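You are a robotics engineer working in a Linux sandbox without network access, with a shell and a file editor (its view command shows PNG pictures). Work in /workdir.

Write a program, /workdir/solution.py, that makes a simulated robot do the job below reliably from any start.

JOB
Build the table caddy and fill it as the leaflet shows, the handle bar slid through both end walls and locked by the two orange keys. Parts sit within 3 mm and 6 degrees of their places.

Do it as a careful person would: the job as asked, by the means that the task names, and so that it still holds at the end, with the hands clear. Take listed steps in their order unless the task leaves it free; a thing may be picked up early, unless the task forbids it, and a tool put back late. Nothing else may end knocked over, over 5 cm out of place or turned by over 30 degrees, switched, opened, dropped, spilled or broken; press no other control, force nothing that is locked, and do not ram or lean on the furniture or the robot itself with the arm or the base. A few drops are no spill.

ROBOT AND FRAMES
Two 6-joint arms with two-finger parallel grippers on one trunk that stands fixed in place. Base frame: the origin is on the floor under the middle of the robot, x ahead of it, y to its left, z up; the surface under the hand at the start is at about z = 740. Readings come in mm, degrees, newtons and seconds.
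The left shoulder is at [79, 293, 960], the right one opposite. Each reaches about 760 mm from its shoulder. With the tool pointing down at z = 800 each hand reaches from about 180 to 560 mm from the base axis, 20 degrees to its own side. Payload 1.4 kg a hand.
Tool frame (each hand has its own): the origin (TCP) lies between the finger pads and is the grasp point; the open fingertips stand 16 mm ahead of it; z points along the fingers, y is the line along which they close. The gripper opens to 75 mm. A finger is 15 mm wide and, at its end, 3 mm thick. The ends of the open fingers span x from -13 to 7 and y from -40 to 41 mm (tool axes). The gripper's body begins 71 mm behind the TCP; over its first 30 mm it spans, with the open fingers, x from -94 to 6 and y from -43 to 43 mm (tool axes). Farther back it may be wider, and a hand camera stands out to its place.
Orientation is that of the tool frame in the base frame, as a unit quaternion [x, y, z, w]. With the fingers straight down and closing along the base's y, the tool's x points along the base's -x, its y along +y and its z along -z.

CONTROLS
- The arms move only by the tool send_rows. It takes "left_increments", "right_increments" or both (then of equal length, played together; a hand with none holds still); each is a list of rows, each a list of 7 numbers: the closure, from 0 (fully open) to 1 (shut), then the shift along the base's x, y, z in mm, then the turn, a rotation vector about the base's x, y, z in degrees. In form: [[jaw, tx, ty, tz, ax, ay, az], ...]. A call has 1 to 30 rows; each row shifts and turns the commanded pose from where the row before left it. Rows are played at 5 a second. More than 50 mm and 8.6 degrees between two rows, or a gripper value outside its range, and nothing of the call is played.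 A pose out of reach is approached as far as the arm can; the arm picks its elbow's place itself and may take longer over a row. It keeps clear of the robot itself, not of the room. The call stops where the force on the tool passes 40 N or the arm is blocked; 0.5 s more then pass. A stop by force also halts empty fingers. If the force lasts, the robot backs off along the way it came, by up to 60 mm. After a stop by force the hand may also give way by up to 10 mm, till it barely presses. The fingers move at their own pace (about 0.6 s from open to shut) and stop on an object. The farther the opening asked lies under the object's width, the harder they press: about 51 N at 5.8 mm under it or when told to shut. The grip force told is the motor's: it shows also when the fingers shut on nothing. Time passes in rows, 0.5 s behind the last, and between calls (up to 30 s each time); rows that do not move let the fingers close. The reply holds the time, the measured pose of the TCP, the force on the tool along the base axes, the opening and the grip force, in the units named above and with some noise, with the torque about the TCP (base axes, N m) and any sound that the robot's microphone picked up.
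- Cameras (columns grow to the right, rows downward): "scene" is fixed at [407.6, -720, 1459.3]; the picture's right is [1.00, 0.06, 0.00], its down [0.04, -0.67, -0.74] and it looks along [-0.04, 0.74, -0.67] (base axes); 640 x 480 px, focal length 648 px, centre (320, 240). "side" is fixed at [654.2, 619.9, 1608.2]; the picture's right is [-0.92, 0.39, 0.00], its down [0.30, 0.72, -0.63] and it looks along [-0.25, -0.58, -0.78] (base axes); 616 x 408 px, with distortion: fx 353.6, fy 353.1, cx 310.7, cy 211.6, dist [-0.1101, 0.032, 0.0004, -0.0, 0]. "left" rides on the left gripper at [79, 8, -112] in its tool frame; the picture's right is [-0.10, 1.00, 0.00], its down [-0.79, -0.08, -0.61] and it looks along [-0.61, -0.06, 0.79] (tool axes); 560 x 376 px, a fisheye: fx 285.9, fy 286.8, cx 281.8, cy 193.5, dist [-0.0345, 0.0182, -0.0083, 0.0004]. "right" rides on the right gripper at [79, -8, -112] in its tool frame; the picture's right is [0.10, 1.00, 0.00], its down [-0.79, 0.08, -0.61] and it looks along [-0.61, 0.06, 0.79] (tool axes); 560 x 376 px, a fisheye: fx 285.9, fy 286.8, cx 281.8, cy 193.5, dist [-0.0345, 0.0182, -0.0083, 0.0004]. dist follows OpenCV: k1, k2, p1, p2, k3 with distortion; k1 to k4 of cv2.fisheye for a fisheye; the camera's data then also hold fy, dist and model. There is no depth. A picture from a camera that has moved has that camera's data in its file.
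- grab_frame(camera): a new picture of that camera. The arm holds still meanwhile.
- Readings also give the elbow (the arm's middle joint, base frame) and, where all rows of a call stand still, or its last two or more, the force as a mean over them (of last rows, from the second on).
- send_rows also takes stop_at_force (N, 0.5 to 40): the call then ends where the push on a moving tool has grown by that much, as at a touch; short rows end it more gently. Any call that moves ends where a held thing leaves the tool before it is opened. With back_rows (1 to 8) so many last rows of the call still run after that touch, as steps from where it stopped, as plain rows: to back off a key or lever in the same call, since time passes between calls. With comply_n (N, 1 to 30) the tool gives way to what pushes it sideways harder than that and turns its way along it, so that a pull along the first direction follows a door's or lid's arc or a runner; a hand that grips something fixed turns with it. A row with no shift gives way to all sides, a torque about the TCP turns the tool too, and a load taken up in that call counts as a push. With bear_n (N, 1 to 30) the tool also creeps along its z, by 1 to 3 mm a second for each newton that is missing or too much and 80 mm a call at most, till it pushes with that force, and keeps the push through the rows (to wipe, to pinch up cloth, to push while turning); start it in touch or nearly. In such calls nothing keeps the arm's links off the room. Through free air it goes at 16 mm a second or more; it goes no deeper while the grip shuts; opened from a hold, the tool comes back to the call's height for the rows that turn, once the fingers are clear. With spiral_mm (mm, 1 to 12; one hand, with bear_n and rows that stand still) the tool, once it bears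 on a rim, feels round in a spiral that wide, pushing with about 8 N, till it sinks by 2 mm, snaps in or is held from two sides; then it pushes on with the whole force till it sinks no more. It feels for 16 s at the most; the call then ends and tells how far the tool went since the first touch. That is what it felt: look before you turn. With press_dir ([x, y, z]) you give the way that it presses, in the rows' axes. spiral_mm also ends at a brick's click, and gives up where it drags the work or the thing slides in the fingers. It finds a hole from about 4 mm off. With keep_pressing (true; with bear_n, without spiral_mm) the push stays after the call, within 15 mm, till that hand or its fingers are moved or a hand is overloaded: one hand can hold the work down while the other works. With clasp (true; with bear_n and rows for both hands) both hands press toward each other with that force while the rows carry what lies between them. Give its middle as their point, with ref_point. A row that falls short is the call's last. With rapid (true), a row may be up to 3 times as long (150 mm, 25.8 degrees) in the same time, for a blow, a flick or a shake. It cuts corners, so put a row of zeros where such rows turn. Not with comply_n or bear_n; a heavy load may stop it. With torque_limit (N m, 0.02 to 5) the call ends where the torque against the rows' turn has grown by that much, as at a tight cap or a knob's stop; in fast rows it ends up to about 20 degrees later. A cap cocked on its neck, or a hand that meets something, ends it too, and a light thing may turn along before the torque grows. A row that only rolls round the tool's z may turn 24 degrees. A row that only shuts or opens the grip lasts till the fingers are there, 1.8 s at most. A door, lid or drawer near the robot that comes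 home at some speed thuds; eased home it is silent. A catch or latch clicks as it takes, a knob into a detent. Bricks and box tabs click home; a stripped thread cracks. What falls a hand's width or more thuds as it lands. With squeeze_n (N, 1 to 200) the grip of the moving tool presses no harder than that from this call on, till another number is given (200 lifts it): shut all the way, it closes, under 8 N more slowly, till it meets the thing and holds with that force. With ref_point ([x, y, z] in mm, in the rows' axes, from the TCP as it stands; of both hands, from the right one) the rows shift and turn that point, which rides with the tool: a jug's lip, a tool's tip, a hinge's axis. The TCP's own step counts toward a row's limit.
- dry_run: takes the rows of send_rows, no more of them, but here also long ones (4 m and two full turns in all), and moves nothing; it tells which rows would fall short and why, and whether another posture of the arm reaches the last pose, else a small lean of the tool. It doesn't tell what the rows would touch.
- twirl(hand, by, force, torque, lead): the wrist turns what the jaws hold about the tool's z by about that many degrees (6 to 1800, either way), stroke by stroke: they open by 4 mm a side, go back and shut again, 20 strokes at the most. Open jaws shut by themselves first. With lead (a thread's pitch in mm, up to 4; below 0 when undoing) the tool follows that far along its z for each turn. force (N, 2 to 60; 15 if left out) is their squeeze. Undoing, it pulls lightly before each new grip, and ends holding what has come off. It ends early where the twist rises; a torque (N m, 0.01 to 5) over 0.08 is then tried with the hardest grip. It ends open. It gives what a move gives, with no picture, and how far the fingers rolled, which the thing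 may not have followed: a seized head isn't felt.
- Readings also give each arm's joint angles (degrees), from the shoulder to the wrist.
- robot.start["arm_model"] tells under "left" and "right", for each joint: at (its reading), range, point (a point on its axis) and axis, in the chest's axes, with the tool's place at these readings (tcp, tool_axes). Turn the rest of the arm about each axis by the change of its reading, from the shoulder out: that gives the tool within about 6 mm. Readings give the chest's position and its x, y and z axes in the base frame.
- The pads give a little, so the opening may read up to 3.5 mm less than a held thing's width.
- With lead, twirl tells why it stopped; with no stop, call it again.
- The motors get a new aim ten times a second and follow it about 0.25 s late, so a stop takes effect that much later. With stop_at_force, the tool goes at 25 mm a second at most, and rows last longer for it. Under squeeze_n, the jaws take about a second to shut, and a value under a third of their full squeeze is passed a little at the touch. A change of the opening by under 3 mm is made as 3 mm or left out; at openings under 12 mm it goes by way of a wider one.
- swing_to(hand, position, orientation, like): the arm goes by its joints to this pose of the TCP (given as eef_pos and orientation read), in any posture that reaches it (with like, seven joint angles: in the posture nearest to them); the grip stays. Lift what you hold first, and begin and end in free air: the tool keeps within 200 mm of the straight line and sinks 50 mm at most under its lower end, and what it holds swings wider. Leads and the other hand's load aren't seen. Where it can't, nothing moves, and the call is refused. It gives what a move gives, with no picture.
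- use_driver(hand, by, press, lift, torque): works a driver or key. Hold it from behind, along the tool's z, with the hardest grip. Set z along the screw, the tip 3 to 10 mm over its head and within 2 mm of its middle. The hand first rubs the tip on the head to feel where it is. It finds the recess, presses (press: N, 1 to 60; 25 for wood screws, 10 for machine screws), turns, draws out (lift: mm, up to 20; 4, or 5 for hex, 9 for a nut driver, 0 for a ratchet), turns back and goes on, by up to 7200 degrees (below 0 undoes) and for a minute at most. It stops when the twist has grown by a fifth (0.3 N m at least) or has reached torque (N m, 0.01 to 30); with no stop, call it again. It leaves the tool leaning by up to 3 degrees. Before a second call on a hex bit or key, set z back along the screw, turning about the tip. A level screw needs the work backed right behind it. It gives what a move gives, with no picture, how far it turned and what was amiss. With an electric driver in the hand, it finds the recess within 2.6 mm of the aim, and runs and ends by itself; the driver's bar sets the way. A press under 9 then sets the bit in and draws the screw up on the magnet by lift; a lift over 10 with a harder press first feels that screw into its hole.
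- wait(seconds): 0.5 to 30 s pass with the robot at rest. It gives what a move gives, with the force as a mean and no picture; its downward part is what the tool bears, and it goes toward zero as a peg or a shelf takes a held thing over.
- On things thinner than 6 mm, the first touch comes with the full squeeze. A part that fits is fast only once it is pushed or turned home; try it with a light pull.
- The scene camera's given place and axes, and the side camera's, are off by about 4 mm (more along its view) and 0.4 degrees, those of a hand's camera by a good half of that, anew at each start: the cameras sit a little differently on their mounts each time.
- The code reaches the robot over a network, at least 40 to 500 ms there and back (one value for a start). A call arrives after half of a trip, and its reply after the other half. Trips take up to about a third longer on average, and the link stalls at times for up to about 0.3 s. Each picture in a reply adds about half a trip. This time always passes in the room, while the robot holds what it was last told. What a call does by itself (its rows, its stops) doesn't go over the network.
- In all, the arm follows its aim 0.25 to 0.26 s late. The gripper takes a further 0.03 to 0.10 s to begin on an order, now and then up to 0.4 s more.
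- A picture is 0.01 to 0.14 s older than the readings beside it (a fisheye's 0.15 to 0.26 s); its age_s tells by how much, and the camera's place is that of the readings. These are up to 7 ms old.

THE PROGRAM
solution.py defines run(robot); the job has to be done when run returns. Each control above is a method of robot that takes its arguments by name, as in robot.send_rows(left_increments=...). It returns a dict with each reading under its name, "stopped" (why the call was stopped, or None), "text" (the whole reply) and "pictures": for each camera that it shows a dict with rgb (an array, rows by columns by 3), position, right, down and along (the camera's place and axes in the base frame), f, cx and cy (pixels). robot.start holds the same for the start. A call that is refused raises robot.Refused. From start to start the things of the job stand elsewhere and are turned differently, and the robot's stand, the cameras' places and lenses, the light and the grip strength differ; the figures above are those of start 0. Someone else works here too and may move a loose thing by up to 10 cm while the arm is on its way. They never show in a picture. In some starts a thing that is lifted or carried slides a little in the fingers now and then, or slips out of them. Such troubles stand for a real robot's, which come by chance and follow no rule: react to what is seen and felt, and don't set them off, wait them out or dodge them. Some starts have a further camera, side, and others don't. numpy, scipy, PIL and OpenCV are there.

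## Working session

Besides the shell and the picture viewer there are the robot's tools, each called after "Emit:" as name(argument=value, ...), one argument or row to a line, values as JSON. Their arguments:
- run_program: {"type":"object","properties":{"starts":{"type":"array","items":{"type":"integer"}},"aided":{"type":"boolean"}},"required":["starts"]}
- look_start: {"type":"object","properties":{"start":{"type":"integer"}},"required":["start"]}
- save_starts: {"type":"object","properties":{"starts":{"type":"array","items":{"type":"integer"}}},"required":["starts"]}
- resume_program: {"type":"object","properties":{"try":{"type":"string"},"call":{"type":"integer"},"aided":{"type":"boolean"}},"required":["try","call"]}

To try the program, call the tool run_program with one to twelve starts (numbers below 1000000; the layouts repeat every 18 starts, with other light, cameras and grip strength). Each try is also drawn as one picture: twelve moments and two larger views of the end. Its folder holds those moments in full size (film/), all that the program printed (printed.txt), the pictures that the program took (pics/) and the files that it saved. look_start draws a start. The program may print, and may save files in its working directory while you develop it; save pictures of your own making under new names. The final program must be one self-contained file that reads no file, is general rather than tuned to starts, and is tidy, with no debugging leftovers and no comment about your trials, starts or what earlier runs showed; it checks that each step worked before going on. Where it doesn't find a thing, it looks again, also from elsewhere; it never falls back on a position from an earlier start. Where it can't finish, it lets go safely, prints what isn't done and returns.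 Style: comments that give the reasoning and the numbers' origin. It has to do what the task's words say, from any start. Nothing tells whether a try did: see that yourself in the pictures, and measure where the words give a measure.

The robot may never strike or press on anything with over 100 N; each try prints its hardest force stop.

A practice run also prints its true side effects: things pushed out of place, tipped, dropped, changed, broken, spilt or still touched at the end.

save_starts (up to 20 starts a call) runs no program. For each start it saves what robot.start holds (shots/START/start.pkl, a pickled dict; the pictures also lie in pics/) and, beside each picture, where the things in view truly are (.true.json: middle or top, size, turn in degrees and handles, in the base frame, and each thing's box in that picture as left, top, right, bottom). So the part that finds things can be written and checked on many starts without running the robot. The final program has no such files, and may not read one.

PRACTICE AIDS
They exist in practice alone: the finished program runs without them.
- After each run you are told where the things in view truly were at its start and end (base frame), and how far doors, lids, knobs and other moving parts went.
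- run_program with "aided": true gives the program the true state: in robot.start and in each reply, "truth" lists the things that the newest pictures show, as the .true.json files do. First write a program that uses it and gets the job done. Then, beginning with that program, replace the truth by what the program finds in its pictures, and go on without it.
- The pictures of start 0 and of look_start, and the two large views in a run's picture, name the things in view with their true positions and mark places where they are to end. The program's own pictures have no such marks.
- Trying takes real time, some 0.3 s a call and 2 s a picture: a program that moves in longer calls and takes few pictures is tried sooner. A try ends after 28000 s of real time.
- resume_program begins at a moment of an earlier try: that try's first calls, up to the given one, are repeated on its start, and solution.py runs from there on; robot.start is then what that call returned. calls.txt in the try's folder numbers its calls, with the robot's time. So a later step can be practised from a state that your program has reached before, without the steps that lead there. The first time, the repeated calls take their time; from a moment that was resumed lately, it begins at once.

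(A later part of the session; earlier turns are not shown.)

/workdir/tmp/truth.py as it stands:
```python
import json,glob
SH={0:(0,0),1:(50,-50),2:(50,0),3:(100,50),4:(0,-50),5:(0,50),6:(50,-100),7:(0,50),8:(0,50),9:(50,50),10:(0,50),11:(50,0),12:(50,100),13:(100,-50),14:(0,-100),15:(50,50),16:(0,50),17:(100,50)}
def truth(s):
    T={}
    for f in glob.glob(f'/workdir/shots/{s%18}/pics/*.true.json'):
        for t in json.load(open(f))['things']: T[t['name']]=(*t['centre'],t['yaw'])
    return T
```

```bash
cd /workdir && cat dev/s60_plan.py dev/s70_shop.py
```

```text
from s50_hand import *
from scipy.sparse.csgraph import dijkstra

# ---------------------------------------------------------------- planning

PAD = np.array([0, 0, 10.0])   # the pads' middle in tool axes
# The robot's own beam and mast, with some room to spare.
STAND = [(Lump([(x, y, z) for x in xs for y in ys for z in zs]), np.eye(4))
         for xs, ys, zs in (((-100, 150), (-420, 420), (0, 905)), ((-45, 45), (-45, 45), (0, 1700)))]
# The leaflet stands behind the work and leans back by 36 degrees.
BACKDROP = Lump([(x, y, z) for x, z in ((0, 0), (200, 275), (200, 0)) for y in (-700, 900)])

# Until the table has been searched, anything as tall as an end wall in its rack may stand anywhere on it.
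UNSEEN = Lump([(x, y, z) for x in (200, 800) for y in (-900, 900) for z in (TABLE, TABLE + 145)])


def room_around(centres, radii, bodies, floor=TABLE, far=60.0):
    """The least gap (at most `far`) between the balls of each pose and the bodies or the table."""
    points, radius = centres.reshape(-1, 3), np.broadcast_to(radii, centres.shape[:2]).ravel()
    gaps = np.minimum(points[:, 2] - floor - radius, far)
    low, high = points - (radius + far)[:, None], points + (radius + far)[:, None]
    for shape, place in bodies:
        frame = place @ shape.axes
        corners = put(frame, shape.corners)
        near = np.flatnonzero(low[:, 2] < corners[:, 2].max())
        near = near[np.all((low[near, :2] < corners.max(0)[:2]) & (high[near, :2] > corners.min(0)[:2]), 1)]
        gaps[near] = np.minimum(gaps[near], shape.distance(put(inv(frame), points[near])) - radius[near])
    return gaps.reshape(centres.shape[:2]).min(1)


def room_at(places, balls, bodies):
    """The least gap between the bodies and a set of balls that is put at each of these poses."""
    places = np.reshape(places, (-1, 4, 4))
    return room_around(np.einsum("nij,bj->nbi", places[:, :3, :3], balls[:, :3]) + places[:, None, :3, 3], balls[:, 3], bodies, -np.inf)


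def between(centres, radii, others, their_radii):
    """The least gap between two sets of balls, pose by pose."""
    squares = np.sum(centres ** 2, -1)[..., None] + np.sum(others ** 2, -1)[..., None, :] - 2 * centres @ np.swapaxes(others, -1, -2)
    return (np.sqrt(np.maximum(squares, 0)) - radii[:, None] - their_radii).min((-2, -1))


def arm_room(hand, q, balls, bodies, partner=None):
    """The least gap between an arm and the bodies, itself and its partner's balls."""
    centres, radii = hand.balls(q, balls)
    gaps = np.minimum(room_around(centres[:, :-1], radii[:-1], bodies + STAND), room_self(centres, radii))
    if partner is not None:   # the robot keeps its arms apart by itself, which would spoil a planned move
        gaps = np.minimum(gaps, between(centres, radii, *partner) - 15)
    return gaps


def room_self(centres, radii):
    big = np.flatnonzero(radii[:-11] > 7)
    return 50 + 5 * between(centres[:, big], radii[big], centres[:, -8:], radii[-8:])   # its own links need no room to spare


def strain(hand, q):
    """Grows as joints near their limits; infinite past them."""
    margin = hand.chain.margin(q)
    return np.where(margin.min(-1) > 2.5, np.sum(np.exp(-np.maximum(margin, 0) / [8, 8, 14, 6, 12, 8]), -1), np.inf)


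def shortest(lengths, passable):
    """The nodes after node 0 on the shortest way to node 1. Legs are tested in batches, the most promising first."""
    lengths, tested = lengths.copy(), np.eye(len(lengths), dtype=bool)
    for turn_count in range(40):
        far, before = dijkstra(np.where(np.isfinite(lengths), lengths, 0), indices=[0, 1], return_predecessors=True)
        if not np.isfinite(far[0, 1]):
            break
        way = [1]
        while way[0]:
            way.insert(0, before[0, way[0]])
        if tested[way[:-1], way[1:]].all():
            return way[1:]
        through = np.where(tested, np.inf, far[0][:, None] + lengths + far[1])
        legs = np.argsort(through, None)[:min(1 + 10 * turn_count, 40)]
        i, j = np.unravel_index(legs[np.isfinite(through.flat[legs])], through.shape)
        tested[i, j] = tested[j, i] = True
        lengths[i, j] = lengths[j, i] = np.where(passable(i, j), lengths[i, j], np.inf)
    return None


def plan_way(hand, start, goal, balls, bodies, partner, rng, upright=None):
    """Corners of a free way in joint space. upright: a direction (tool axes) that has to keep pointing up."""
    def room(q):
        gaps = arm_room(hand, q, balls, bodies, partner)
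        return gaps if upright is None else np.where(hand.arm.place(q)[0][:, 2, :3] @ upright > 0.85, gaps, -99)

    ends = np.array([start, goal])
    end_tools, end_room = hand.arm.place(ends)[0], room(ends)

    def free_of_all(q, wanted):
        # near the two ends the way can be no freer than they are
        away = np.linalg.norm(hand.arm.place(q)[0][:, None, :3, 3] - end_tools[:, :3, 3], axis=2)
        return room(q) > np.minimum(wanted, (end_room - 2 + 0.25 * away).min(1))

    for wanted, count in ((22, 0), (22, 120), (12, 250), (8, 400)):
        shares, reach = np.clip(rng.uniform(-0.6, 1.6, count), 0, 1), rng.uniform(0.15, 1, (count, 1))
        lifted = hand.arm.place(start + shares[:, None] * (goal - start))[0]
        inward = unit((hand.chain.root - lifted[:, :3, 3]) * (1, 1, 0))
        lifted[:, :3, 3] += reach * (rng.uniform(40, 190, (count, 1)) * Z + rng.uniform(-20, 130, (count, 1)) * inward + rng.normal(0, 30, (count, 3)))
        swung = start + shares[:, None] * (goal - start) + reach * rng.normal([0, -18, 8, 0, 0, 0], [14, 12, 12, 12, 10, 10], (count, 6))
        nodes = np.vstack([hand.arm.solve(lifted), swung])
        nodes = nodes[hand.chain.margin(nodes).min(1) > 3]
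        nodes = np.vstack([ends, nodes[free_of_all(nodes, wanted + 4)]]) if len(nodes) else ends
        places = hand.arm.place(nodes)[0][:, :3, 3]
        lengths = np.linalg.norm(places[:, None] - places, axis=2) + 3 * np.linalg.norm(nodes[:, None] - nodes, axis=2)
        crowded = np.r_[0, 0, 60 - np.minimum(room(nodes[2:]), 60)] if len(nodes) > 2 else np.zeros(2)

        def passable(first, second):
            legs = [np.linspace(nodes[i], nodes[j], int(lengths[i, j] / 22) + 3) for i, j in zip(first, second)]
            return np.logical_and.reduceat(free_of_all(np.vstack(legs), wanted), np.cumsum([0] + [len(leg) for leg in legs[:-1]]))

        way = shortest(lengths + 40 + crowded + crowded[:, None], passable)
        if way:
            return list(nodes[way])
    return None


class Part(Frame):
    """A thing to be moved, with the ways to hold it."""

    def __init__(self, belief, name, shape, width, spots, standoff, lift, entry, leans=range(-72, 73, 8), force=200):
        """width: where it is held; spots: (x, y, z, cost) for the pads; standoff: how far back the fingers are clear of it;
        lift: how far up it is clear of its rack; entry: how far from its seat it is clear of the caddy; force: the squeeze."""
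        super().__init__(belief, name, shape)
        self.width, self.standoff, self.lift, self.entry, self.force = width, standoff, lift, entry, force
        self.round, self.skin = isinstance(shape, Bottle), skin(shape)
        self.opening = width + (24 if self.round else 16)
        self.turns = np.array([level(0, 0, 0, yaw) for yaw in range(0, 360, 15 if self.round else 180)])
        self.grips = np.array([pose(spot[:3], rot(Y, lean) @ DOWN) @ pose(-PAD) for spot in spots for lean in leans])
        self.grip_costs = np.array([spot[3] + (lean / 55) ** 2 for spot in spots for lean in leans])
        clear = room_at(self.grips, BODY_BALLS, [(shape, np.eye(4))]) > 2
        self.grips, self.grip_costs = self.grips[clear], self.grip_costs[clear]
        # A sheet out of reach is taken with the hand leaning out of its plane; it straightens as it leaves the rack.
        self.tilts = [0] if width > 6 else [0, 4, -4, 7, -7, 10, -10, 13, -13, 16, -16]

    def way_out(self, grips):
        """The direction in which the part leaves its seat, in its own axes: the bar toward the end that is held, all else upward."""
        return np.sign(grips[..., :1, 3]) * X if self.name == "handle bar" else np.zeros(grips.shape[:-2] + (3,)) + Z

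    def balls(self, grip):
        """The hand with this part in it."""
        return np.vstack([hand_balls(self.width), np.c_[put(inv(grip), self.skin[:, :3]), self.skin[:, 3]]])


def tilted(degrees):
    return pose(PAD, rot(X, degrees)) @ pose(-PAD)


def stations(tools, rise, release):
    """For tool poses at the part: those poses, the ones with the fingers drawn back, and the lifted ones."""
    lifted = tools.copy()
    lifted[..., :3, 3] += rise
    return np.stack([tools, tools @ pose((0, 0, -release)), lifted], -3)


def station_costs(hand, part, tools, rise, bodies, opening, partner=None):
    """What it costs to hold the part with the tool at each of these poses, to come or go, and to lift it."""
    shape, q = tools.shape[:-2], hand.arm.solve(stations(tools, rise, part.standoff).reshape(-1, 3, 4, 4))
    costs = strain(hand, q).max(1)
    fit = np.flatnonzero(np.isfinite(costs))
    if len(fit) and bodies is not None:
        middle = np.concatenate([q[fit], (q[fit, :1] + q[fit, 1:]) / 2], 1)
        gaps = arm_room(hand, middle.reshape(-1, 6), hand_balls(opening), bodies, partner).reshape(len(fit), -1).min(1)
        costs[fit] += np.where(gaps > 1.5, 2 * np.exp(-np.maximum(gaps, 0) / 5), np.inf)
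    return costs.reshape(shape)


def pick_costs(hand, part, place, bodies):
    """For each of the part's grips: the least cost of taking it from `place`, and the tool's pose on the part for that."""
    costs, tools = np.full(len(part.grips), np.inf), part.grips.copy()
    for tilt in part.tilts:
        todo = np.flatnonzero(costs > abs(tilt) / 2)
        if len(todo) == 0 or np.min(costs) < abs(tilt) / 2 - 2:
            break
        options = part.turns @ (part.grips[todo] @ tilted(tilt))[:, None]
        tried = station_costs(hand, part, place @ options, part.lift * Z, bodies, part.opening + abs(tilt) / 2) + abs(tilt) / 2
        better = tried.min(1) < costs[todo]
        costs[todo[better]], tools[todo[better]] = tried.min(1)[better], options[np.arange(len(todo)), tried.argmin(1)][better]
    return costs + part.grip_costs, tools


def seat_costs(hand, part, seat, grips, bodies):
    """The cost of putting the part in (at one or many poses) with each grip, for each way round that it fits."""
    seats = seat[..., None, None, :, :] @ part.turns
    rise = (part.entry + 12) * (seats[..., :3, :3] @ part.way_out(grips)[:, None, :, None])[..., 0]
    return station_costs(hand, part, seats @ grips[:, None], rise, bodies, part.width + 8)
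from s60_plan import *
import copy

# ---------------------------------------------------------------- the robot at its table

REST = np.array([10.0, -22, 88, 97, 0, 0])   # drawn back and up, out of the other arm's way
IN_RACK = np.array([0.2, 0.2, 0.05, 0.5, 0.05, 0.1])   # a sheet's play in its slot


def tabbed(belief, name, shape):
    return Part(belief, name, shape, 6, [(0, 0, 21, 0), (-12, 0, 26, 0.3), (12, 0, 26, 0.3)], 42, 22, 9)


def end_wall(belief):
    spots = [(0, 0, 113, 0)] + [(side * x, 0, z, cost) for x, z, cost in ((17, 103, 0.2), (32, 82, 0.6), (48, 58, 1.2)) for side in (1, -1)]
    return Part(belief, "end wall", END_WALL, 6, spots, 48, 24, 80)


def bottle(belief, name, profiles, paint):
    """Bottles are held by their caps, which stay above the walls."""
    (radius, low), (_, high) = profiles[1][:2]
    return Part(belief, name, Bottle(profiles, paint), 2 * radius, [(0, 0, (low + high) / 2 + 1.7, 0)], 40, 15, 48, range(-45, 46, 9), 20)


class Workshop:
    def __init__(self, robot):
        self.robot, self.belief = robot, Belief()
        belief, self.rng = self.belief, self.belief.rng
        self.hands = [Hand(robot, belief, side) for side in ("left", "right")]
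        self.cameras = {hand.side: hand.camera for hand in self.hands}
        self.cameras["scene"] = Frame(belief).attach(None, View(robot.start["pictures"]["scene"]).told, np.array([4, 4, 7, 0.4, 0.4, 0.4]))
        self.left_rack, self.right_rack = Frame(belief, "left rack", LEFT_RACK), Frame(belief, "right rack", RIGHT_RACK)
        self.key_block, self.cradle = Frame(belief, "key block", KEY_BLOCK), Frame(belief, "cradle", CRADLE)
        # The base is pinched between its edge and an outer slot, in which one fingertip then stands 6 mm deep.
        self.base = Part(belief, "base", BASE, 75 - PITCH - 3.15, [(x - 2, 68.7, -0.5, 0) for x in (-28, 28)], 25, 0, 0, (8, 0, -10, -20, -30))
        self.base.opening = 22
        self.walls = [tabbed(belief, "side wall", SIDE_WALL), tabbed(belief, "tabbed divider", DIVIDER), tabbed(belief, "side wall", SIDE_WALL)]
        self.cross = Part(belief, "cross divider", CROSS, 6, [(side * x, 0, 34, x / 60) for x in (15, 22, 29, 36) for side in (1, -1)], 32, 24, 48)
        self.ends = [end_wall(belief), end_wall(belief)]
        self.bottles = [bottle(belief, "salt shaker", SHAKER, WHITE), bottle(belief, "pepper shaker", SHAKER, BLACK),
                        bottle(belief, "sauce bottle", SQUEEZER, RED), bottle(belief, "mustard bottle", SQUEEZER, YELLOW)]
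        self.bar = Part(belief, "handle bar", BAR, 16, [(-78, 0, 0.5, 0), (78, 0, 0.5, 0)], 30, 25, 148)
        self.keys = [Part(belief, "key", KEY, 6, [(0, 0, 20, 0)], 28, 26, 27) for _ in range(2)]
        for sheet, y in zip(self.walls, (-45, 0, 45)):
            sheet.attach(self.left_rack, level(0, y, 0), IN_RACK)
        for sheet, y in zip([self.cross] + self.ends, (-45, 0, 45)):
            sheet.attach(self.right_rack, level(0, y, -12), IN_RACK)
        for key, y in zip(self.keys, (-22, 22)):
            key.attach(self.key_block, level(0, y, 0), IN_RACK)
        self.things = [self.left_rack, self.right_rack, self.key_block, self.cradle, self.base, *self.walls, self.cross,
                       *self.ends, *self.bottles, self.bar, *self.keys]

    def partner(self, hand):
        return self.hands[hand is self.hands[0]]

    def bodies(self, but=()):
        return [(thing.shape, thing.pose()) for thing in self.things if thing.known() and thing not in but]

    def obstacles(self, but=(), reach=0.0):
        """The leaflet stands just behind the racks, except where a thing to be reached shows that it doesn't."""
        if not self.right_rack.known():
            return [(UNSEEN, np.eye(4)), (BACKDROP, pose((560, 0, TABLE)))]
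        back = max(self.right_rack.pose()[0, 3] + 82, reach + 35)
        return self.bodies(but) + [(BACKDROP, pose((back, 0, TABLE)))]

    def robot_bodies(self):
        links = [(Balls(centres[0], radii), np.eye(4)) for centres, radii in (hand.balls(hand.q, BODY_BALLS[-3:]) for hand in self.hands)]
        return links + [body for hand in self.hands for body in hand_bodies(hand.pose(), hand.opening)]

    def occluders(self, but):
        return self.bodies(but) + self.robot_bodies()

    def picture(self, name):
        readings = self.robot.wait(seconds=0.5)   # the joints creep for a moment, and the picture is older than the readings
        view = View(self.robot.grab_frame(camera=name)["pictures"][name])
        view.readings, view.camera = readings, self.cameras[name]
        self.recall(view)
        return view

    def recall(self, view):
        """Set the arms' model to the moment of this picture."""
        for hand in self.hands:
            hand.read(view.readings)
        view.pose = view.camera.pose()

    def refine(self, view, things=None):
        """Fit all known things in a picture. Gives each visible thing's support."""
        self.recall(view)
        return self.belief.fit(view, view.camera, [thing for thing in things or self.things if thing.known()], self.occluders)

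    def sight_fingertips(self, hand, view):
        for tip, side in zip(hand.tips, (1, -1)):
            tip.attach(hand.tool, pose((0, side * hand.opening / 2, 0)), np.array([0.1, 0.15, 0.1, 0, 0, 0]))
        return self.belief.settle(view, hand.camera, hand.tips, lambda things: [])

    # ------------------------------------------------ planned moves

    def balls_of(self, hand):
        return hand_balls(hand.opening) if hand.load is None else hand.load.balls(inv(hand.load.local()))

    def swept(self, hand, q=None):
        centres, radii = hand.balls(hand.q if q is None else q, self.balls_of(hand))
        return centres.reshape(-1, 3), np.tile(radii, len(centres))

    def go(self, hand, goal):
        """Travel to these angles along a free way; the other arm draws back if it has to."""
        other, load = self.partner(hand), hand.load
        if hand.chain.margin(goal).min() < 0.5:
            raise Trouble(f"the {hand.side} hand can't reach")
        reach = hand.arm.place(np.array([hand.q, goal]))[0][:, 0, 3].max()
        upright = load.local()[:3, 2] if load is not None and load.round else None
        while True:
            resting = np.abs(other.q - REST).max() < 3
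            if resting or between(*self.swept(hand, goal), *self.swept(other)) > 25:
                way = plan_way(hand, hand.q, goal, self.balls_of(hand), self.obstacles([load], reach), self.swept(other), self.rng, upright)
                if way:
                    return hand.travel(way)
            if resting or goal is REST:
                raise Trouble(f"no free way for the {hand.side} hand")
            self.go(other, REST)

    def viewpoints(self, hand, target, bodies, keep_off, count=5000):
        """Random arm poses that are free and have the target in the clear part of the picture, above the fingertips."""
        rng = self.rng
        off, side = np.radians(rng.uniform(6, 45, count)), np.radians(rng.uniform(-30, 30, count))
        spot = hand.camera.local()[:3, 3] + rng.uniform(180, 340, (count, 1)) * np.c_[
            -np.sin(off) * np.cos(side), np.sin(side), np.cos(off) * np.cos(side)]
        azimuth = np.degrees(np.arctan2(*(target - hand.chain.root)[1::-1]))
        tools = hand.chain.place(rng.uniform([azimuth - 30, 0, 90, 10, -65, -105], [azimuth + 30, 0, 90, 115, 65, 105], (count, 6)))[0]
        tools[:, :3, 3] = target - np.einsum("nij,nj->ni", tools[:, :3, :3], spot)
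        q = hand.arm.solve(tools)
        q = q[hand.chain.margin(q).min(1) > 6]
        big = keep_off[1] > 20
        q = q[arm_room(hand, q, BODY_BALLS[-4:-2], [], (keep_off[0][big], keep_off[1][big])) > 12]   # a quick first sieve
        return q[arm_room(hand, q, hand_balls(hand.opening), bodies, keep_off) > 18]

    def insight(self, hand, tool, held, targets, bodies, spot):
        """What a picture from this tool pose would tell about the held body's pose against the targets, as an inverse covariance."""
        view = copy.copy(hand.lens)
        view.pose = tool @ hand.camera.local()
        edges = view.edges([held] + targets + bodies + hand_bodies(tool, hand.opening), 1 + len(targets))
        rows = np.sum(view.slopes(edges["point"]) * edges["normal"][:, :, None], 1) @ twists(pose(spot))
        return np.linalg.inv(sum(np.linalg.inv(rows[own].T @ rows[own] + 0.02 * np.eye(6)) for own in (edges["body"] == 0, edges["body"] > 0)))

    def watch(self, worker, tools, spot, out, targets):
        """Bring the other hand's camera to where it best shows the worker's load (with the tool at tools[0]) against the targets.

        It keeps clear of the worker at all these tool poses. What counts is the fit at `spot`, across the direction `out`."""
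        hand, load = self.partner(worker), worker.load
        keep_off = self.swept(worker, np.vstack([worker.solve(tools), worker.q]))
        bodies = self.obstacles([load])
        held, seen = (load.shape, tools[0] @ load.local()), [(thing.shape, thing.pose()) for thing in targets]
        rest = self.bodies([load, *targets])
        known = self.insight(worker, tools[0], held, seen, rest, spot) + 0.1 * np.eye(6)
        rest = rest + hand_bodies(tools[0], worker.opening)
        options = self.viewpoints(hand, spot, bodies, keep_off)
        eyes = (hand.arm.place(options)[0] @ hand.camera.local())[:, :3, 3] - spot
        options = options[np.argsort(np.linalg.norm(eyes, axis=1) + 0.5 * eyes[:, 2] + self.rng.uniform(0, 90, len(eyes)))[:28]]
        if arm_room(hand, hand.q, hand_balls(hand.opening), bodies, keep_off)[0] > 7:
            options = np.vstack([options, hand.q])
        weights = np.r_[1 - 0.6 * out ** 2, 0.3 + 0.2 * out ** 2]
        costs = [np.sqrt(weights @ np.diag(np.linalg.inv(known + self.insight(hand, hand.arm.place(q)[0], held, seen, rest, spot))))
                 * (1 if np.array_equal(q, hand.q) else 1.2 + np.abs(q - hand.q).max() / 600) for q in options]
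        for q in options[np.argsort(costs)[:6]]:
            if np.array_equal(q, hand.q):
                return
            way = plan_way(hand, hand.q, q, hand_balls(hand.opening), bodies, self.swept(worker), self.rng)
            if way:
                return hand.travel(way)
        self.go(hand, REST)
```

```bash
cd /workdir && cat dev/s75_scout.py dev/s80_hold.py
```

```text
from s70_shop import *

# ---------------------------------------------------------------- finding things

# Angles from which the hands' cameras overlook the table between them, the fingers well above all that stands on it.
LOOKOUTS = {"left": [(15, 0, 75, 85, 0, 10), (-30, 5, 72, 83, 0, -20), (-5, -10, 90, 100, 0, 0)],
            "right": [(35, 5, 72, 83, 0, 20), (0, 0, 75, 85, 0, 0), (15, -10, 90, 100, 0, 10)]}


class Scout(Workshop):
    front = AREA[0, 0, 0]   # x of the table's near edge

    def family(self, thing):
        return [thing] + [other for other in self.things if other.parent is thing]

    def searchable(self, name):
        view = self.picture(name)
        view.prepare_search(self.robot_bodies())
        return view

    def overlook(self, hands, jitter):
        """Pictures from the lookouts, each moved at random by up to `jitter` degrees, and from the scene camera."""
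        views = []
        for hand in hands:
            for q in LOOKOUTS[hand.side]:
                self.go(hand, q + jitter * self.rng.uniform(-1, 1, 6) * (1, 0.3, 0.3, 0.6, 1, 2))
                views.append(self.searchable(hand.side))
                self.sight_fingertips(hand, views[-1])
                self.refine(views[-1])
        return views + [self.searchable("scene")]

    def bears_out(self, thing, views, place):
        """Fit a thing with all that stands in it, from a guess made in the first view. Gives the share of its edges found."""
        self.recall(views[0])
        thing.spot(place, flat(5, 4), views[0].camera, place[2, 3])
        found = shown = 0
        for view in views:
            for member, share in self.refine(view, self.family(thing)).items():
                found, shown = found + share * view.shown[member], shown + view.shown[member]
            if found < SEEN * shown:
                break
        return found / (shown + 100)   # a few edges prove little

    def find_plate(self, thing, height, views, allowed):
        """Search for something flat that lies at this height; the likeliest guesses are checked in all pictures."""
        belief, sheets = self.belief, [part for part in self.family(thing)[1:] if not part.round]
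        bodies = [(thing.shape, pose((0, 0, height)))] + [(part.shape, pose((0, 0, height)) @ part.local()) for part in sheets]
        for view in views:
            self.recall(view)
        before = kept = belief.x.copy(), belief.cov.copy(), thing.anchor
        best, tried = 0.4, []
        for _, view, place in stencil_guesses(views, bodies, allowed):
            if best < 0.62 and len(tried) < 6 and not any(np.linalg.norm(gap(place, other)) < 15 for other in tried):
                tried.append(place)
                belief.x, belief.cov = before[0].copy(), before[1].copy()
                share = self.bears_out(thing, sorted(views, key=lambda other: other is not view), shifted(place, height * Z))
                self.note("   guess", thing.name, place[:2, 3], round(yaw_of(place)), round(share, 2))
                if share > best:
                    best, kept = share, (belief.x.copy(), belief.cov.copy(), thing.anchor)
        belief.x, belief.cov, thing.anchor = kept
        if kept is not before and thing is self.base and not sheets:
            self.turn_base(views)
        self.recall(views[-1])
        return kept is not before

    def turn_base(self, views):
        """The bare base is square but for its slots: take the way round at which they fall on dark spots."""
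        slots, wood = np.array([(x, y, 0) for x in (-33, -28, -23, 23, 28, 33) for y in (-PITCH, 0, PITCH)]), np.zeros(2)
        for view in views:
            self.recall(view)
            at = view.pixels([put(self.base.pose() @ level(0, 0, 0, yaw), slots) for yaw in (0, 90)])
            wood += np.sum(view.lookup(view.match, WOOD, at) * view.sees(at).min(0), 1)
        self.note("   slots", wood)
        if wood[0] > wood[1]:
            self.base.attach(None, self.base.pose() @ level(0, 0, 0, 90), flat(3, 1))
            for view in views:
                self.refine(view, [self.base])

    def find_bottle(self, part, views, allowed):
        for view in views:
            self.recall(view)
        others = self.bodies([part])
        middles = np.c_[AREA[allowed], np.full(allowed.sum(), TABLE + 12)]
        allowed = allowed.copy()
        allowed[allowed] = room_around(middles[:, None], np.zeros(1), others) > 11.9
        guesses = bottle_guesses(views, part.shape, allowed, others, 3)
        self.note("   guess", part.name, [(round(score, 2), place[:2, 3]) for score, place in guesses])
        score, place = guesses[0]
        if score < 0.3:
            return False
        part.attach(None, place, flat(3, 0))
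        for view in views:
            self.refine(view, [part])
        return True

    def survey(self):
        """Find everything; what isn't found is looked for again from other places."""
        views = []
        for jitter in (0, 10, 15, 15):
            views = views[-7:] + self.overlook(self.hands, jitter)
            for thing, height in ((self.right_rack, 18), (self.left_rack, 18), (self.key_block, 24), (self.base, 12), (self.bar, 18)):
                if not thing.known():
                    self.find_plate(thing, TABLE + height, views, AREA[..., 0] > self.front)
            if self.bar.known():
                self.cradle.attach(None, self.bar.pose(), EXACT)
            if self.right_rack.known() and self.left_rack.known():
                for view in views:
                    self.recall(view)
                self.front = table_front(views, min(put(place @ shape.axes, shape.corners)[:, 0].min() for shape, place in self.bodies()) + 10)[0]
                for part in self.bottles:
                    if not part.known():
                        self.find_bottle(part, views, (AREA[..., 0] > self.front + 15) & (AREA[..., 0] < self.right_rack.pose()[0, 3] + 200))
            missing = [thing.name for thing in self.things if not thing.known()]
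            if not missing:
                return
        raise Trouble("can't find the " + ", ".join(missing))

    def relocate(self, thing, views):
        """Search round a loose thing's last place: someone may have moved it by up to 10 cm."""
        last = thing.pose()
        allowed = (np.linalg.norm(AREA - last[:2, 3], axis=2) < 135) & (AREA[..., 0] > self.front)
        if thing in self.bottles:
            return self.find_bottle(thing, views, allowed)
        found = self.find_plate(thing, last[2, 3], views, allowed)
        if found and abs(wrap(yaw_of(thing.pose()) - yaw_of(last))) > 90:   # it looks the same both ways round
            thing.attach(None, thing.pose() @ level(0, 0, 0, 180), flat(2, 1))
            self.refine(views[0], self.family(thing))
        return found

    def look(self, hand):
        """Refine all that this hand's camera sees, and follow up what should show but doesn't. Gives each visible thing's support."""
        self.view = view = self.picture(hand.side)
        support = self.refine(view)
        for thing in [self.base] + self.bottles:
            if thing.parent is None and support.get(thing, 1) < SEEN and view.shown[thing] > 30:
                view.prepare_search(self.robot_bodies())
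                if self.relocate(thing, [view, self.searchable("scene")]):
                    support[thing] = 1.0
        return support
from s75_scout import *

# ---------------------------------------------------------------- taking and carrying

IN_HAND = np.array([1.2, 0.3, 1.2, 0.4, 1.2, 0.3])   # between the pads a part can only sit off within their plane
NUDGED = flat(0.5, 0.3)                              # how far a touch may shift the caddy


def squared(part, grip):
    """The pads press a part flat between them: the nearest grip for which that holds."""
    closing = unit(grip[:3, 1] * ((1, 1, 0) if part.round else (0, 1, 0)))
    r, pad = turn(np.cross(grip[:3, 1], closing)) @ grip[:3, :3], put(grip, PAD)
    return pose(pad - (pad @ closing) * closing - r @ PAD, r)


class Seat:
    """Where a part belongs: a pose in the axes of its host, or of the room."""

    def __init__(self, host, local):
        self.host, self.local = host, local

    def pose(self):
        return self.local if self.host is None else self.host.pose() @ self.local

    def offset(self, part):
        """How far a part is from the seat, along and about the seat's axes."""
        return np.concatenate(gap(np.eye(4), inv(self.pose()) @ part.pose()))

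    def tool(self, part, shift):
        """The tool's pose that holds the part this far from the seat."""
        return self.pose() @ pose(shift) @ inv(part.local())


class Handler(Scout):
    def holder(self, part):
        return next((hand for hand in self.hands if hand.load is part), None)

    def seat_costs(self, hand, part, seat, grips):
        return seat_costs(hand, part, seat, grips, self.obstacles([part], seat[0, 3] + 100))

    def choose(self, part, seat):
        """The hand and the tool's pose on the part that suit both taking and seating it."""
        options = []
        for hand in self.hands:
            costs, tools = pick_costs(hand, part, part.pose(), self.obstacles([part], part.pose()[0, 3]))
            fit = np.flatnonzero(np.isfinite(costs))
            if len(fit):
                costs[fit] += self.seat_costs(hand, part, seat, part.grips[fit]).min(1)
            options.append((costs.min(), hand, tools[costs.argmin()]))
        cost, hand, grip = min(options, key=lambda option: option[0])
        if not np.isfinite(cost):
            raise Trouble(f"no way to hold the {part.name}")
        return hand, grip

    def reach_for(self, hand, part, grip):
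        """Bring the open fingers to a part, just clear of it. False if it turns out to be elsewhere."""
        place, tilt = part.pose(), np.degrees(np.arcsin(abs(grip[1, 2]))) if len(part.tilts) > 1 else 0
        self.note(part.name, hand.side, grip[:3, 3], grip[:3, 2])
        hand.open(part.opening + tilt / 2)
        self.go(hand, hand.solve(place @ grip @ pose((0, 0, -part.standoff))))
        if self.look(hand).get(part, 1) < SEEN and not self.recover(hand, part):
            raise Trouble(f"the {part.name} isn't where it was")
        return np.linalg.norm(gap(place, part.pose())[0]) < 12

    def recover(self, hand, part):
        """A part that doesn't show where it should may lean in its rack; a loose one is looked for from farther off."""
        if self.refit(self.view, part, 0, ((1, 0.5, 0.5, 2, 0.5, 0.5), (4, 1, 2, 4, 3, 1)) if part.parent else [flat(5, 3)]) >= SEEN:
            return True
        return part.parent is None and any(self.relocate(part, self.overlook([hand], jitter)) for jitter in (0, 15))

    def refit(self, view, thing, support, doubts, about=None):
        """Fit a thing again with more and more doubt; a fit is kept only if it is clearly better. Gives the support."""
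        for doubt in doubts:
            if support < 0.55:
                before = self.belief.x.copy(), self.belief.cov.copy()
                thing.loosen(doubt, about)
                again = self.refine(view, self.family(thing)).get(thing, 0)
                self.note("   refit", thing.name, round(support, 2), round(again, 2))
                if again > max(support + 0.15, SEEN):
                    support = again
                else:
                    self.belief.x, self.belief.cov = before
        return support

    def grasp(self, part, seat):
        """Close a hand on a part where it stands. Gives the hand."""
        for _ in range(4):
            hand, grip = self.choose(part, seat.pose())
            if self.reach_for(hand, part, grip):
                break
        else:
            raise Trouble(f"the {part.name} doesn't stay in one place")
        hand.arrive(part.pose() @ grip @ pose((0, 0, -part.standoff)), 2.0)
        hand.glide(part.pose() @ grip)
        place = part.pose()
        self.look(hand)
        if np.linalg.norm(gap(place, part.pose())[0]) > 8:
            raise Trouble(f"the {part.name} was moved")
        hand.arrive(part.pose() @ grip)
        grip = squared(part, inv(part.pose()) @ hand.pose())
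        hand.shut(part.force)
        self.note("   shut", hand.opening)
        if not hand.holds(part):
            raise Trouble(f"missed the {part.name}")
        if part.round:
            grip = level(0, 0, 0, 90 - np.degrees(np.arctan2(grip[1, 1], grip[0, 1]))) @ grip
        hand.load, part.home = part, (part.parent, part.local())
        part.attach(hand.tool, inv(grip), EXACT).loosen(IN_HAND, hand.pose() @ pose(PAD))
        return hand

    def fetch(self, part, seat):
        """Have a part in hand, just before its seat. Gives the hand, the seat turned the best way, and the way out of it."""
        hand = self.holder(part)
        if hand is None:
            hand = self.grasp(part, seat)
            hand.glide(shifted(hand.pose(), part.lift * Z), 4, pressed=True)
        grip = inv(part.local())
        costs = self.seat_costs(hand, part, seat.pose(), grip[None])[0]
        if not np.isfinite(costs.min()):
            raise Trouble(f"can't reach the {part.name}'s place")
        seat, out = Seat(seat.host, seat.local @ part.turns[costs.argmin()]), part.way_out(grip)
        self.go(hand, hand.solve(seat.tool(part, (part.entry + 12) * out)))
        return hand, seat, out

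    def observe(self, hand, seat, out, far, spot=(0, 0, 0)):
        """Bring the other camera up to watch the load go in from this far; spot: where it has to fit, in the seat's axes."""
        part, place = hand.load, seat.pose()
        tools = [seat.tool(part, share * far * out) for share in (1, 0.5, 0)]
        tools = np.array(tools + [tools[-1] @ pose((0, 0, -part.standoff))])
        self.watch(hand, tools, put(place, spot), place[:3, :3] @ out, self.family(self.base))

    def inspect(self, hand):
        """Look at the load from both hands. It may have slid in the fingers since the last time."""
        part, pads = hand.load, hand.pose() @ pose(PAD)
        part.loosen(IN_HAND * (0.6, 0.2, 0.6, 0.2, 0.6, 0.2), pads)
        before = part.local()
        for one in (self.partner(hand), hand):
            support = self.look(one).get(part, 1)
            if self.view.shown.get(part, 0) > 20:
                self.refit(self.view, part, support, [IN_HAND * (size, 1, size, 1, size, 1) for size in (3, 8)], pads)
        slid = np.concatenate(gap(inv(before) @ pose(PAD), inv(part.local()) @ pose(PAD)))
        if np.abs(slid).max() > 1.5:
            self.note("   SLID", slid)

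    def release(self, hand, host, local, doubt):
        """Let go of the load, which is taken to stand at this pose, and draw the fingers back."""
        part = hand.load
        hand.relax()
        hand.load = None
        hand.open(part.width + 8)
        part.attach(host, local, doubt)
        hand.glide(hand.pose() @ pose((0, 0, -part.standoff)), 6)
        self.base.loosen(NUDGED)
```

```bash
cd /workdir && cat dev/s82_site.py dev/s85_build.py dev/harness.py
```

```text
from s80_hold import *

# ---------------------------------------------------------------- a place to work


def levels(spots):
    """The base's poses on the table for rows of x, y and yaw."""
    return np.array([level(x, y, TABLE + 12, yaw) for x, y, yaw in spots])


class Planner(Handler):
    def steps(self):
        """The parts in the leaflet's order, each with its seat in the base's axes."""
        return (list(zip(self.walls, (level(0, y, 0) for y in (-PITCH, 0, PITCH)))) + [(self.cross, level(0, 0, 0, 90))]
                + list(zip(self.bottles, (level(x, y, 0) for y in (-28, 28) for x in (-28, 28))))
                + list(zip(self.ends, (level(x, 0, 0, 90) for x in (PITCH, -PITCH)))) + [(self.bar, level(0, 0, BAR_Z))]
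                + list(zip(self.keys, (level(x, 0, BAR_Z + 3, 90) for x in (KEY_X, -KEY_X)))))

    def pick_options(self):
        """For each part, as things will stand at its turn: (hand, grips, their costs) for the best ways to take it."""
        options, gone = {}, [self.base]
        for part, _ in self.steps():
            gone.append(part)
            options[part] = []
            for hand in self.hands:
                costs = pick_costs(hand, part, part.pose(), self.obstacles(gone, part.pose()[0, 3]))[0]
                best = np.argsort(costs)[:min(16, np.isfinite(costs).sum())]
                if len(best):
                    options[part].append((hand, part.grips[best], costs[best]))
            if not options[part]:
                raise Trouble(f"no way to take the {part.name}")
        return options

    def site_costs(self, sites, options):
        """The arms' strain over the whole job with the base at each of these poses; collisions aren't looked at."""
        total = np.zeros(len(sites))
        for part, seat in self.steps()[::-1]:
            if not part.round:
                fit = np.isfinite(total)
                total[fit] += np.min([(seat_costs(hand, part, sites[fit] @ seat, grips, None).min(2) + costs).min(1, initial=np.inf)
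                                      for hand, grips, costs in options[part]], 0)
        return total

    def job_cost(self, site, options, parked):
        """The same for one pose, with all that will be in the way at each step."""
        total, built, gone = 0, [(BASE, site)], [self.base] + parked
        for part, seat in self.steps():
            gone.append(part)
            bodies = self.obstacles(gone, site[0, 3] + 100) + built
            total += min((seat_costs(hand, part, site @ seat, grips, bodies).min(1) + costs).min() for hand, grips, costs in options[part])
            built.append((part.shape, site @ seat))
            if not np.isfinite(total):
                break
        return total

    def base_room(self, sites, bodies):
        """The gap between the base at these poses and the bodies or the table's edge, over which it may jut by a corner."""
        return np.minimum(room_at(sites, self.base.skin, bodies), sites[:, 0, 3] - self.front - 66)

    def in_the_way(self, sites, margin):
        """For each bottle and pose of the base, whether they are closer than the margin."""
        return np.array([BASE.distance(np.einsum("nji,nj->ni", sites[:, :3, :3], part.pose()[:3, 3] + 6 * Z - sites[:, :3, 3])) < 21 + margin
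                         for part in self.bottles])

    def good_sites(self):
        """Poses of the base at which the whole job can be done, best first; None stands for where it is."""
        options, here = self.pick_options(), self.base.pose()
        fixed = self.obstacles([self.base] + self.bottles, here[0, 3] + 110)
        spots = np.stack(np.meshgrid(np.arange(0, 200, 18) + max(self.front + 80, 280), np.arange(-160, 220, 18), np.arange(-90, 90, 15)), -1)
        sites = np.concatenate([[here], levels(spots.reshape(-1, 3))])
        room = self.base_room(sites, fixed)
        fit = room > np.r_[5, np.full(len(sites) - 1, 12)]
        moved = (np.arange(len(sites)) > 0)[fit]
        sites, blocked = sites[fit], self.in_the_way(sites[fit], 25) & moved
        # moving the base or a bottle has its own risks
        extra = 1.0 * moved + 1.0 * blocked.sum(0) + moved * np.exp(-room[fit] / 15)
        costs, found = self.site_costs(sites, options) + extra, []
        for i in np.argsort(costs)[:min(40, np.isfinite(costs).sum())]:
            if len(found) < 8 or not moved[i]:
                cost = self.job_cost(sites[i], options, [part for part, hit in zip(self.bottles, blocked[:, i]) if hit]) + extra[i]
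                self.note("   site", sites[i, :2, 3], round(yaw_of(sites[i])), round(costs[i], 2), round(cost, 2), blocked[:, i].sum(), "" if moved[i] else "here")
                found += [(cost, sites[i] if moved[i] else None)] * int(np.isfinite(cost))
        return [site for _, site in sorted(found, key=lambda entry: entry[0])]

    def plan_slide(self, hand, grip, goal, bodies):
        """Poses, a row apart, through which this grip can drag the base to the goal (x, y, yaw)."""
        here, balls = self.base.pose(), hand_balls(self.base.width)
        start = np.r_[here[:2, 3], yaw_of(here)]
        scale, end_room = np.array([1, 1, 1.6]), self.base_room(levels([start, goal]), bodies)   # a corner moves 1.6 mm a degree

        def free_of_all(spots):
            sites = levels(spots)
            away = np.linalg.norm((spots[:, None] - [start, goal]) * scale, axis=2)
            free = self.base_room(sites, bodies) > np.minimum(9, (end_room - 0.7 + 0.06 * np.maximum(away - 40, 0)).min(1))
            q = hand.solve(sites @ grip)
            return free & np.isfinite(strain(hand, q)) & (arm_room(hand, q, balls, bodies) > 2)

        for count in (0, 250):
            nodes = start + self.rng.random((count, 1)) * (goal - start) + self.rng.normal(0, (35, 35, 20), (count, 3))
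            nodes = np.vstack([start, goal, nodes[free_of_all(nodes)] if count else nodes])
            lengths = np.linalg.norm((nodes[:, None] - nodes) * scale, axis=2)

            def passable(first, second):
                legs = [np.linspace(nodes[i], nodes[j], int(lengths[i, j] / 7) + 3) for i, j in zip(first, second)]
                return np.logical_and.reduceat(free_of_all(np.vstack(legs)), np.cumsum([0] + [len(leg) for leg in legs[:-1]]))

            way = shortest(lengths + 20, passable)
            if way:
                return levels(np.vstack([np.linspace(nodes[i], nodes[j], int(lengths[i, j] / 7) + 3) for i, j in zip([0] + way, way)]))
        return None

    def plan_move(self, site):
        """The hand, its grip on the base and the base's way to the site; round the bottles, if that can be done."""
        base, here = self.base, self.base.pose()
        grips, own = (base.turns[:, None] @ base.grips).reshape(-1, 4, 4), np.tile(base.grip_costs, 2)
        grips, own = np.concatenate([grips, grips @ pose(r=rot(Z, 180))]), np.r_[own, own + np.tile(4 * base.grip_costs, 2)]
        nearest = wrap(yaw_of(site) - yaw_of(here), 180)
        blocking = [part for part, hit in zip(self.bottles, self.in_the_way(site[None], 25)[:, 0]) if hit]
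        for gone in (blocking, self.bottles):
            bodies, options = self.obstacles([base] + gone, here[0, 3] + 110), []
            for spin in (nearest, nearest - 180 * np.sign(nearest)):
                goal = np.r_[site[:2, 3], yaw_of(here) + spin]
                for hand in self.hands:
                    costs = station_costs(hand, base, levels([goal, np.r_[here[:2, 3], yaw_of(here)]])[:, None] @ grips, 0, bodies, base.opening)
                    options += [(cost, hand, grip, goal) for cost, grip in zip(costs.sum(0) + own + abs(spin) / 90, grips) if np.isfinite(cost)]
            for _, hand, grip, goal in sorted(options, key=lambda option: option[0])[:4]:
                way = self.plan_slide(hand, grip, goal, bodies)
                if way is not None:
                    return hand, grip, way
        return None

    def spare_seats(self, part, busy):
        """Free places on the table for a part, nearest first; busy: poses of the base that have to stay clear."""
        spots = AREA[::4, ::4].reshape(-1, 2)
        middle = (self.left_rack.pose()[:2, 3] + self.right_rack.pose()[:2, 3]) / 2
        spots = spots[(spots[:, 0] > self.front + 40) & (spots[:, 0] < middle[0] + 50) & (np.abs(spots[:, 1] - middle[1]) < 330)]
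        corners = put(part.shape.axes, part.shape.corners)
        places = np.array([level(x, y, TABLE - corners[:, 2].min()) for x, y in spots])
        room = np.minimum(room_at(places, part.skin, self.bodies([part])), room_at(places, part.skin, [(BASE, site) for site in busy]) - 10)
        costs = np.linalg.norm(spots - part.pose()[:2, 3], axis=1) - np.minimum(np.linalg.norm(spots - busy[-1][:2, 3], axis=1), 220) * 2 - 4 * room
        return [Seat(None, places[i]) for i in np.argsort(costs) if room[i] > 30][:60:6]

    def set_aside(self, part, busy):
        """Stand a part on a free place on the table."""
        for seat in self.spare_seats(part, busy):
            try:
                if self.holder(part) is None:
                    self.choose(part, seat.pose())
                elif not np.isfinite(self.seat_costs(self.holder(part), part, seat.pose(), inv(part.local())[None]).min()):
                    continue
            except Trouble:
                continue
            hand, seat, _ = self.fetch(part, seat)
            hand.glide(seat.tool(part, 8 * Z))
            self.look(hand)
            hand.glide(seat.tool(part, -3 * Z), 2, pressed=True)
            return self.release(hand, None, seat.local @ pose(seat.offset(part)[:3] * (1, 1, 0)), flat(1.5, 0))
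        raise Trouble(f"no free place for the {part.name}")

    def drag_base(self, hand, grip, way):
        base = self.base
        for _ in range(8):
            hand.arrive(base.pose() @ pose(10 * Z) @ grip)
            self.look(hand)
            hand.arrive(base.pose() @ pose(10 * Z) @ grip, 0.8)
            hand.glide(base.pose() @ pose(-0.7 * Z) @ grip, 3, pressed=True)
            base.loosen(NUDGED)
            self.note("pinch", gap(grip, inv(base.pose()) @ hand.pose()))
            if gap(grip, inv(base.pose()) @ hand.pose())[0][2] < 2.5:
                break
        else:
            raise Trouble("can't get a finger into the base's slot")
        held = inv(base.pose()) @ hand.pose()
        held = shifted(grip, (held[:3, 3] - grip[:3, 3]) * (1, 0, 1) - 1.6 * np.sign(grip[1, 3]) * Y)   # the fingers draw the web between them
        hand.shut()
        self.note("   shut", hand.opening)
        if hand.holds(base):
            hand.trace(way @ held, pressed=True)
            self.note("   dragged", hand.opening)
        place = hand.pose() @ inv(held)
        hand.relax()
        hand.open(base.width + 2)
        base.attach(None, level(*place[:2, 3], TABLE + 12, yaw_of(place)), flat(3, 3))
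        hand.glide(shifted(hand.pose(), 35 * Z), 4)
        if self.look(hand).get(base, 1) < SEEN and not self.recover(hand, base):
            raise Trouble("the base isn't where it was put")

    def place_base(self):
        """Drag the base to where both arms can work on it, unless it lies at such a place. True if it was there."""
        for site in self.good_sites():
            if site is None:
                return True
            move = self.plan_move(site)
            if move is None:
                continue
            hand, grip, way = move
            self.note("move base", hand.side, grip[:3, 3], grip[:3, 0], way[-1][:2, 3], yaw_of(way[-1]), len(way))
            swept = hand.solve(way[::3] @ grip)
            for part, near, nearer in zip(self.bottles, self.in_the_way(way[-1:], 25), self.in_the_way(way, 4)):
                if near.any() or nearer.any() or arm_room(hand, swept, hand_balls(self.base.opening), [(part.shape, part.pose())]).min() < 2:
                    self.set_aside(part, list(way[::-5][::-1]))
            if self.reach_for(hand, self.base, grip):
                self.drag_base(hand, grip, way)
            return False
        raise Trouble("no place on the table suits the job")
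from s82_site import *

# ---------------------------------------------------------------- the job's steps

SEATED = np.array([0.3, 0.3, 0.5, 0.7, 0.2, 0.2])
NUDGED = flat(0.5, 0.3)   # how far a touch may shift the caddy


class Slots:
    """The line through the slots of the two end walls, as a host for the bar."""

    def __init__(self, base, ends):
        self.base, self.ends = base, ends

    def pose(self):
        base = self.base.pose()
        slots = sorted((put(inv(base) @ end.pose(), (0, 0, BAR_Z)) for end in self.ends), key=lambda slot: slot[0])
        return base @ pose(np.mean(slots, 0) * (0, 1, 1), turn(np.cross(X, unit(slots[1] - slots[0]))))


class Builder(Planner):
    def pass_gate(self, hand, seat, out, gate, depth=5):
        """Move the load toward its seat past the distance `gate`, at which it may catch on a rim. out: the way back."""
        part = hand.load
        for attempt in range(12):
            hand.arrive(seat.tool(part, (gate + 4) * out), 1.0)
            self.inspect(hand)
            hand.arrive(seat.tool(part, (gate + 4) * out), 1.0)
            before = seat.offset(part)
            hand.trace([seat.tool(part, far * out) for far in np.linspace(gate + 2, gate - depth, 5)], pressed=True)
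            self.base.loosen(NUDGED)
            self.note("gate", gate, before, seat.offset(part))
            if out[2] > 0 and seat.offset(part)[:3] @ out < gate - 2.5:   # the table backs the caddy, so the readings tell
                return
            self.base.loosen(flat(2 * abs(out[0]), 0))
            self.inspect(hand)
            self.note("   seen", seat.offset(part))
            if seat.offset(part)[:3] @ out < gate - 2.5:
                return
        raise Trouble(f"the {part.name} doesn't go in")

    def push_home(self, hand, seat, push=4):
        part = hand.load
        for _ in range(3):
            hand.glide(seat.tool(part, -push * Z), 4, pressed=True)
            self.base.loosen(NUDGED)
            self.inspect(hand)
            self.note("home", seat.offset(part))
            if seat.offset(part)[2] < 0.8:
                return
            push += 3
        raise Trouble(f"the {part.name} doesn't go home")

    def release(self, hand, host, local, doubt):
        part = hand.load
        hand.relax()
        hand.open(part.width + 8)
        hand.load = None
        part.attach(host, local, doubt)
        hand.glide(hand.pose() @ pose((0, 0, -part.standoff)), 6)
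        self.base.loosen(NUDGED)

    def bring(self, part, seat, gate, spot=(0, 0, 0)):
        """Fetch a part and hold it before its seat, in sight of the other hand."""
        hand, grip = self.approach(part, seat)
        self.take(hand, part, grip)
        seat, out = self.hover(hand, seat)
        self.observe(hand, seat, out, gate + 4, spot)
        if part.entry > gate + 5:
            self.inspect(hand)
        return hand, seat, out

    def fit_sheet(self, part, seat, gates):
        hand, seat, out = self.bring(part, seat, gates[0])
        for gate in gates:
            self.pass_gate(hand, seat, out, gate)
        self.push_home(hand, seat)
        self.release(hand, seat.host, seat.local, SEATED)

    def fit_bottle(self, part, seat):
        hand, seat, out = self.bring(part, seat, 48)
        self.pass_gate(hand, seat, out, 48)
        for _ in range(4):
            hand.arrive(seat.tool(part, 3 * Z), 1.0)
            self.inspect(hand)
            hand.arrive(seat.tool(part, 3 * Z), 0.8)
            hand.glide(seat.tool(part, -1.5 * Z), 2, pressed=True)
            self.note("down", seat.offset(part))
            if np.linalg.norm(seat.offset(part)[:2]) < 1.2:
                break
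        self.release(hand, seat.host, seat.local @ pose(seat.offset(part)[:3] * (1, 1, 0)), flat(0.8, 0))

    def fit_bar(self):
        part = self.bar
        hand, grip = self.approach(part, Seat(Slots(self.base, self.ends), np.eye(4)))
        self.take(hand, part, grip)
        seat, out = self.hover(hand, Seat(Slots(self.base, self.ends), np.eye(4)))
        for gate, stops in ((148, (135, 105, 75, 48)), (36, (22, 4))):
            self.observe(hand, seat, out, gate + 4, (gate - 89) * out)
            self.inspect(hand)
            self.pass_gate(hand, seat, out, gate, 4)
            for far in stops:
                hand.glide(seat.tool(part, far * out), 4, pressed=True)
                self.base.loosen(flat(2, 1))
                self.inspect(hand)
                self.note("slid", far, seat.offset(part), self.base.pose()[:2, 3])
                if seat.offset(part)[:3] @ out > far + 4:
                    raise Trouble("the handle bar sticks")
        local = inv(self.base.pose()) @ seat.pose() @ pose(seat.offset(part)[:3] * (1, 0, 0))
        self.release(hand, self.base, local, np.array([1.5, 0.3, 0.3, 0.5, 0.1, 0.1]))

    def fit_key(self, part, side):
        """side: which way from the bar's middle, along the base's x."""
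        along = side * np.sign(self.bar.local()[0, 0])
        hand, seat, out = self.bring(part, Seat(self.bar, level(along * KEY_X, 0, 3, 90)), 17)
        self.pass_gate(hand, seat, out, 17)
        self.push_home(hand, seat, 2)
        spare = side * self.bar.local()[0, 3] + KEY_X - PITCH - 6   # between the key and the wall
        self.note("spare", spare)
        if spare > 2.5:
            way = -side * self.base.pose()[:3, 0]
            hand.glide(shifted(seat.tool(part, 1.0 * Z), (spare + 0.5) * way), 2, pressed=True)
            self.bar.attach(self.base, shifted(self.bar.local(), -side * spare * X), np.array([1.5, 0.3, 0.3, 0.5, 0.1, 0.1]))
            self.base.loosen(flat(1, 0.5))
            self.inspect(hand)
            self.note("pushed", seat.offset(part), self.bar.local()[:3, 3])
        self.release(hand, seat.host, seat.local, np.array([0.3, 0.3, 0.5, 2, 2, 2]))
"""dev only: logging, overlays, checkpoints, truth-based start"""
import sys,os,re,time,pickle,traceback
sys.path[:0]=['/workdir/dev','/workdir/tmp']
from s85_build import *
import tools as TL
from truth import SH,truth
np.set_printoptions(precision=2,suppress=True,linewidth=200,legacy='1.25')
class G: n=0; t=0; pic=0; last=None; t0=time.time(); log=None; truth=None; shop=None
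def log(*a):
    if G.log is None: G.log=open('log.txt','a')
    print('[%d %.0fs]'%(G.n,G.t),*a,file=G.log,flush=True)
class Proxy:
    def __init__(s,r): s.r=r; s.start=r.start; s.Refused=r.Refused
    def __getattr__(s,k):
        f=getattr(s.r,k)
        def g(**kw):
            rep=f(**kw); G.n+=1; G.t=rep.get('t',G.t); G.last=rep
            if rep.get('truth'): G.truth=rep['truth']
            if rep.get('stopped'): log('STOPPED',rep['stopped'])
            for key in rep:
                if 'reach' in key or 'sound' in key or 'hear' in key: log(key,rep[key])
            return rep
        return g
def start_no(): return int(re.search(r'start(\d+)',os.getcwd()).group(1))
def snap(v,text=''):
    os.makedirs('ov',exist_ok=True); TL.save('ov/%03d.png'%G.n,TL.draw(v,2,text='%d %s'%(G.n,text)))
def short(sup): return ' '.join('%s:%d'%(t.name.replace(' ','')[:6],100*u) for t,u in sup.items())
_look=Scout.look
def look(self,hand,*a,**k):
    sup=_look(self,hand,*a,**k); log('  look',hand.side[0],short(sup)); snap(self.view,hand.side); return sup
Scout.look=look
def checkpoint(shop,name=''):
    r=shop.robot; shop.robot=None
    for h in shop.hands: h.robot=None
    os.makedirs('ck',exist_ok=True); pickle.dump((shop,G.n),open('ck/%d.pk'%G.n,'wb')); log('CHECKPOINT',G.n,name)
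    shop.robot=r
    for h in shop.hands: h.robot=r
def restore(robot,f):
    shop,G.n=pickle.load(open(f,'rb')); shop.robot=robot
    for h in shop.hands: h.robot=robot
    return shop
def truth_init(w,s):
    dx,dy=SH[s%18]; T=truth(s)
    w.left_rack.attach(None,level(470+dx,250+dy,758,-90),flat(2,.5)); w.right_rack.attach(None,level(470+dx,-155+dy,758,-90),flat(2,.5)); w.key_block.attach(None,level(385+dx,-295+dy,764,-90),flat(2,.5))
    for p,y in zip(w.walls,(-45,0,45)): p.attach(w.left_rack,level(0,y,0),IN_RACK)
    for p,y in zip([w.cross]+w.ends,(-45,0,45)): p.attach(w.right_rack,level(0,y,-12),IN_RACK)
    for p,y in zip(w.keys,(-22,22)): p.attach(w.key_block,level(0,y,0),IN_RACK)
    t=T['caddy base']; w.base.attach(None,level(*t[:2],752,t[3]),flat(2,1)); t=T['handle bar']; w.bar.attach(None,level(*t),flat(2,1)); w.cradle.attach(None,level(*t),EXACT)
    for p in w.bottles: p.attach(None,level(*T[p.name][:2],740),flat(2,0))
def true(*names):
    return ' '.join('%s %s y%s t%s;'%(t['name'],np.int32(t['centre']),t['yaw'],t.get('tilt')) for t in G.truth or [] if any(n in t['name'] for n in names))
def main(body):
    def run(robot):
        try: body(Proxy(robot))
        except Exception:
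            log(traceback.format_exc())
            if G.shop: checkpoint(G.shop,'failure')
        log('real %.0f s'%(time.time()-G.t0))
    return run
def note(self,*a): G.shop=self; log(*a,*['F %s'%G.last[s+'_contact_force'] for s in ('left','right') if G.last and s+'_contact_force' in G.last and self.hands[s=='right'].load])
Workshop.note=note

def trail(self,way,miss,pressed,ran):
    with open('moves.txt','a') as f: print(G.n,self.side[0],int(pressed),int(ran),int(self.load is not None),*np.round(np.r_[way,miss,self.bias,self.stiction,self.q],3),file=f)
Hand.trail=trail
```

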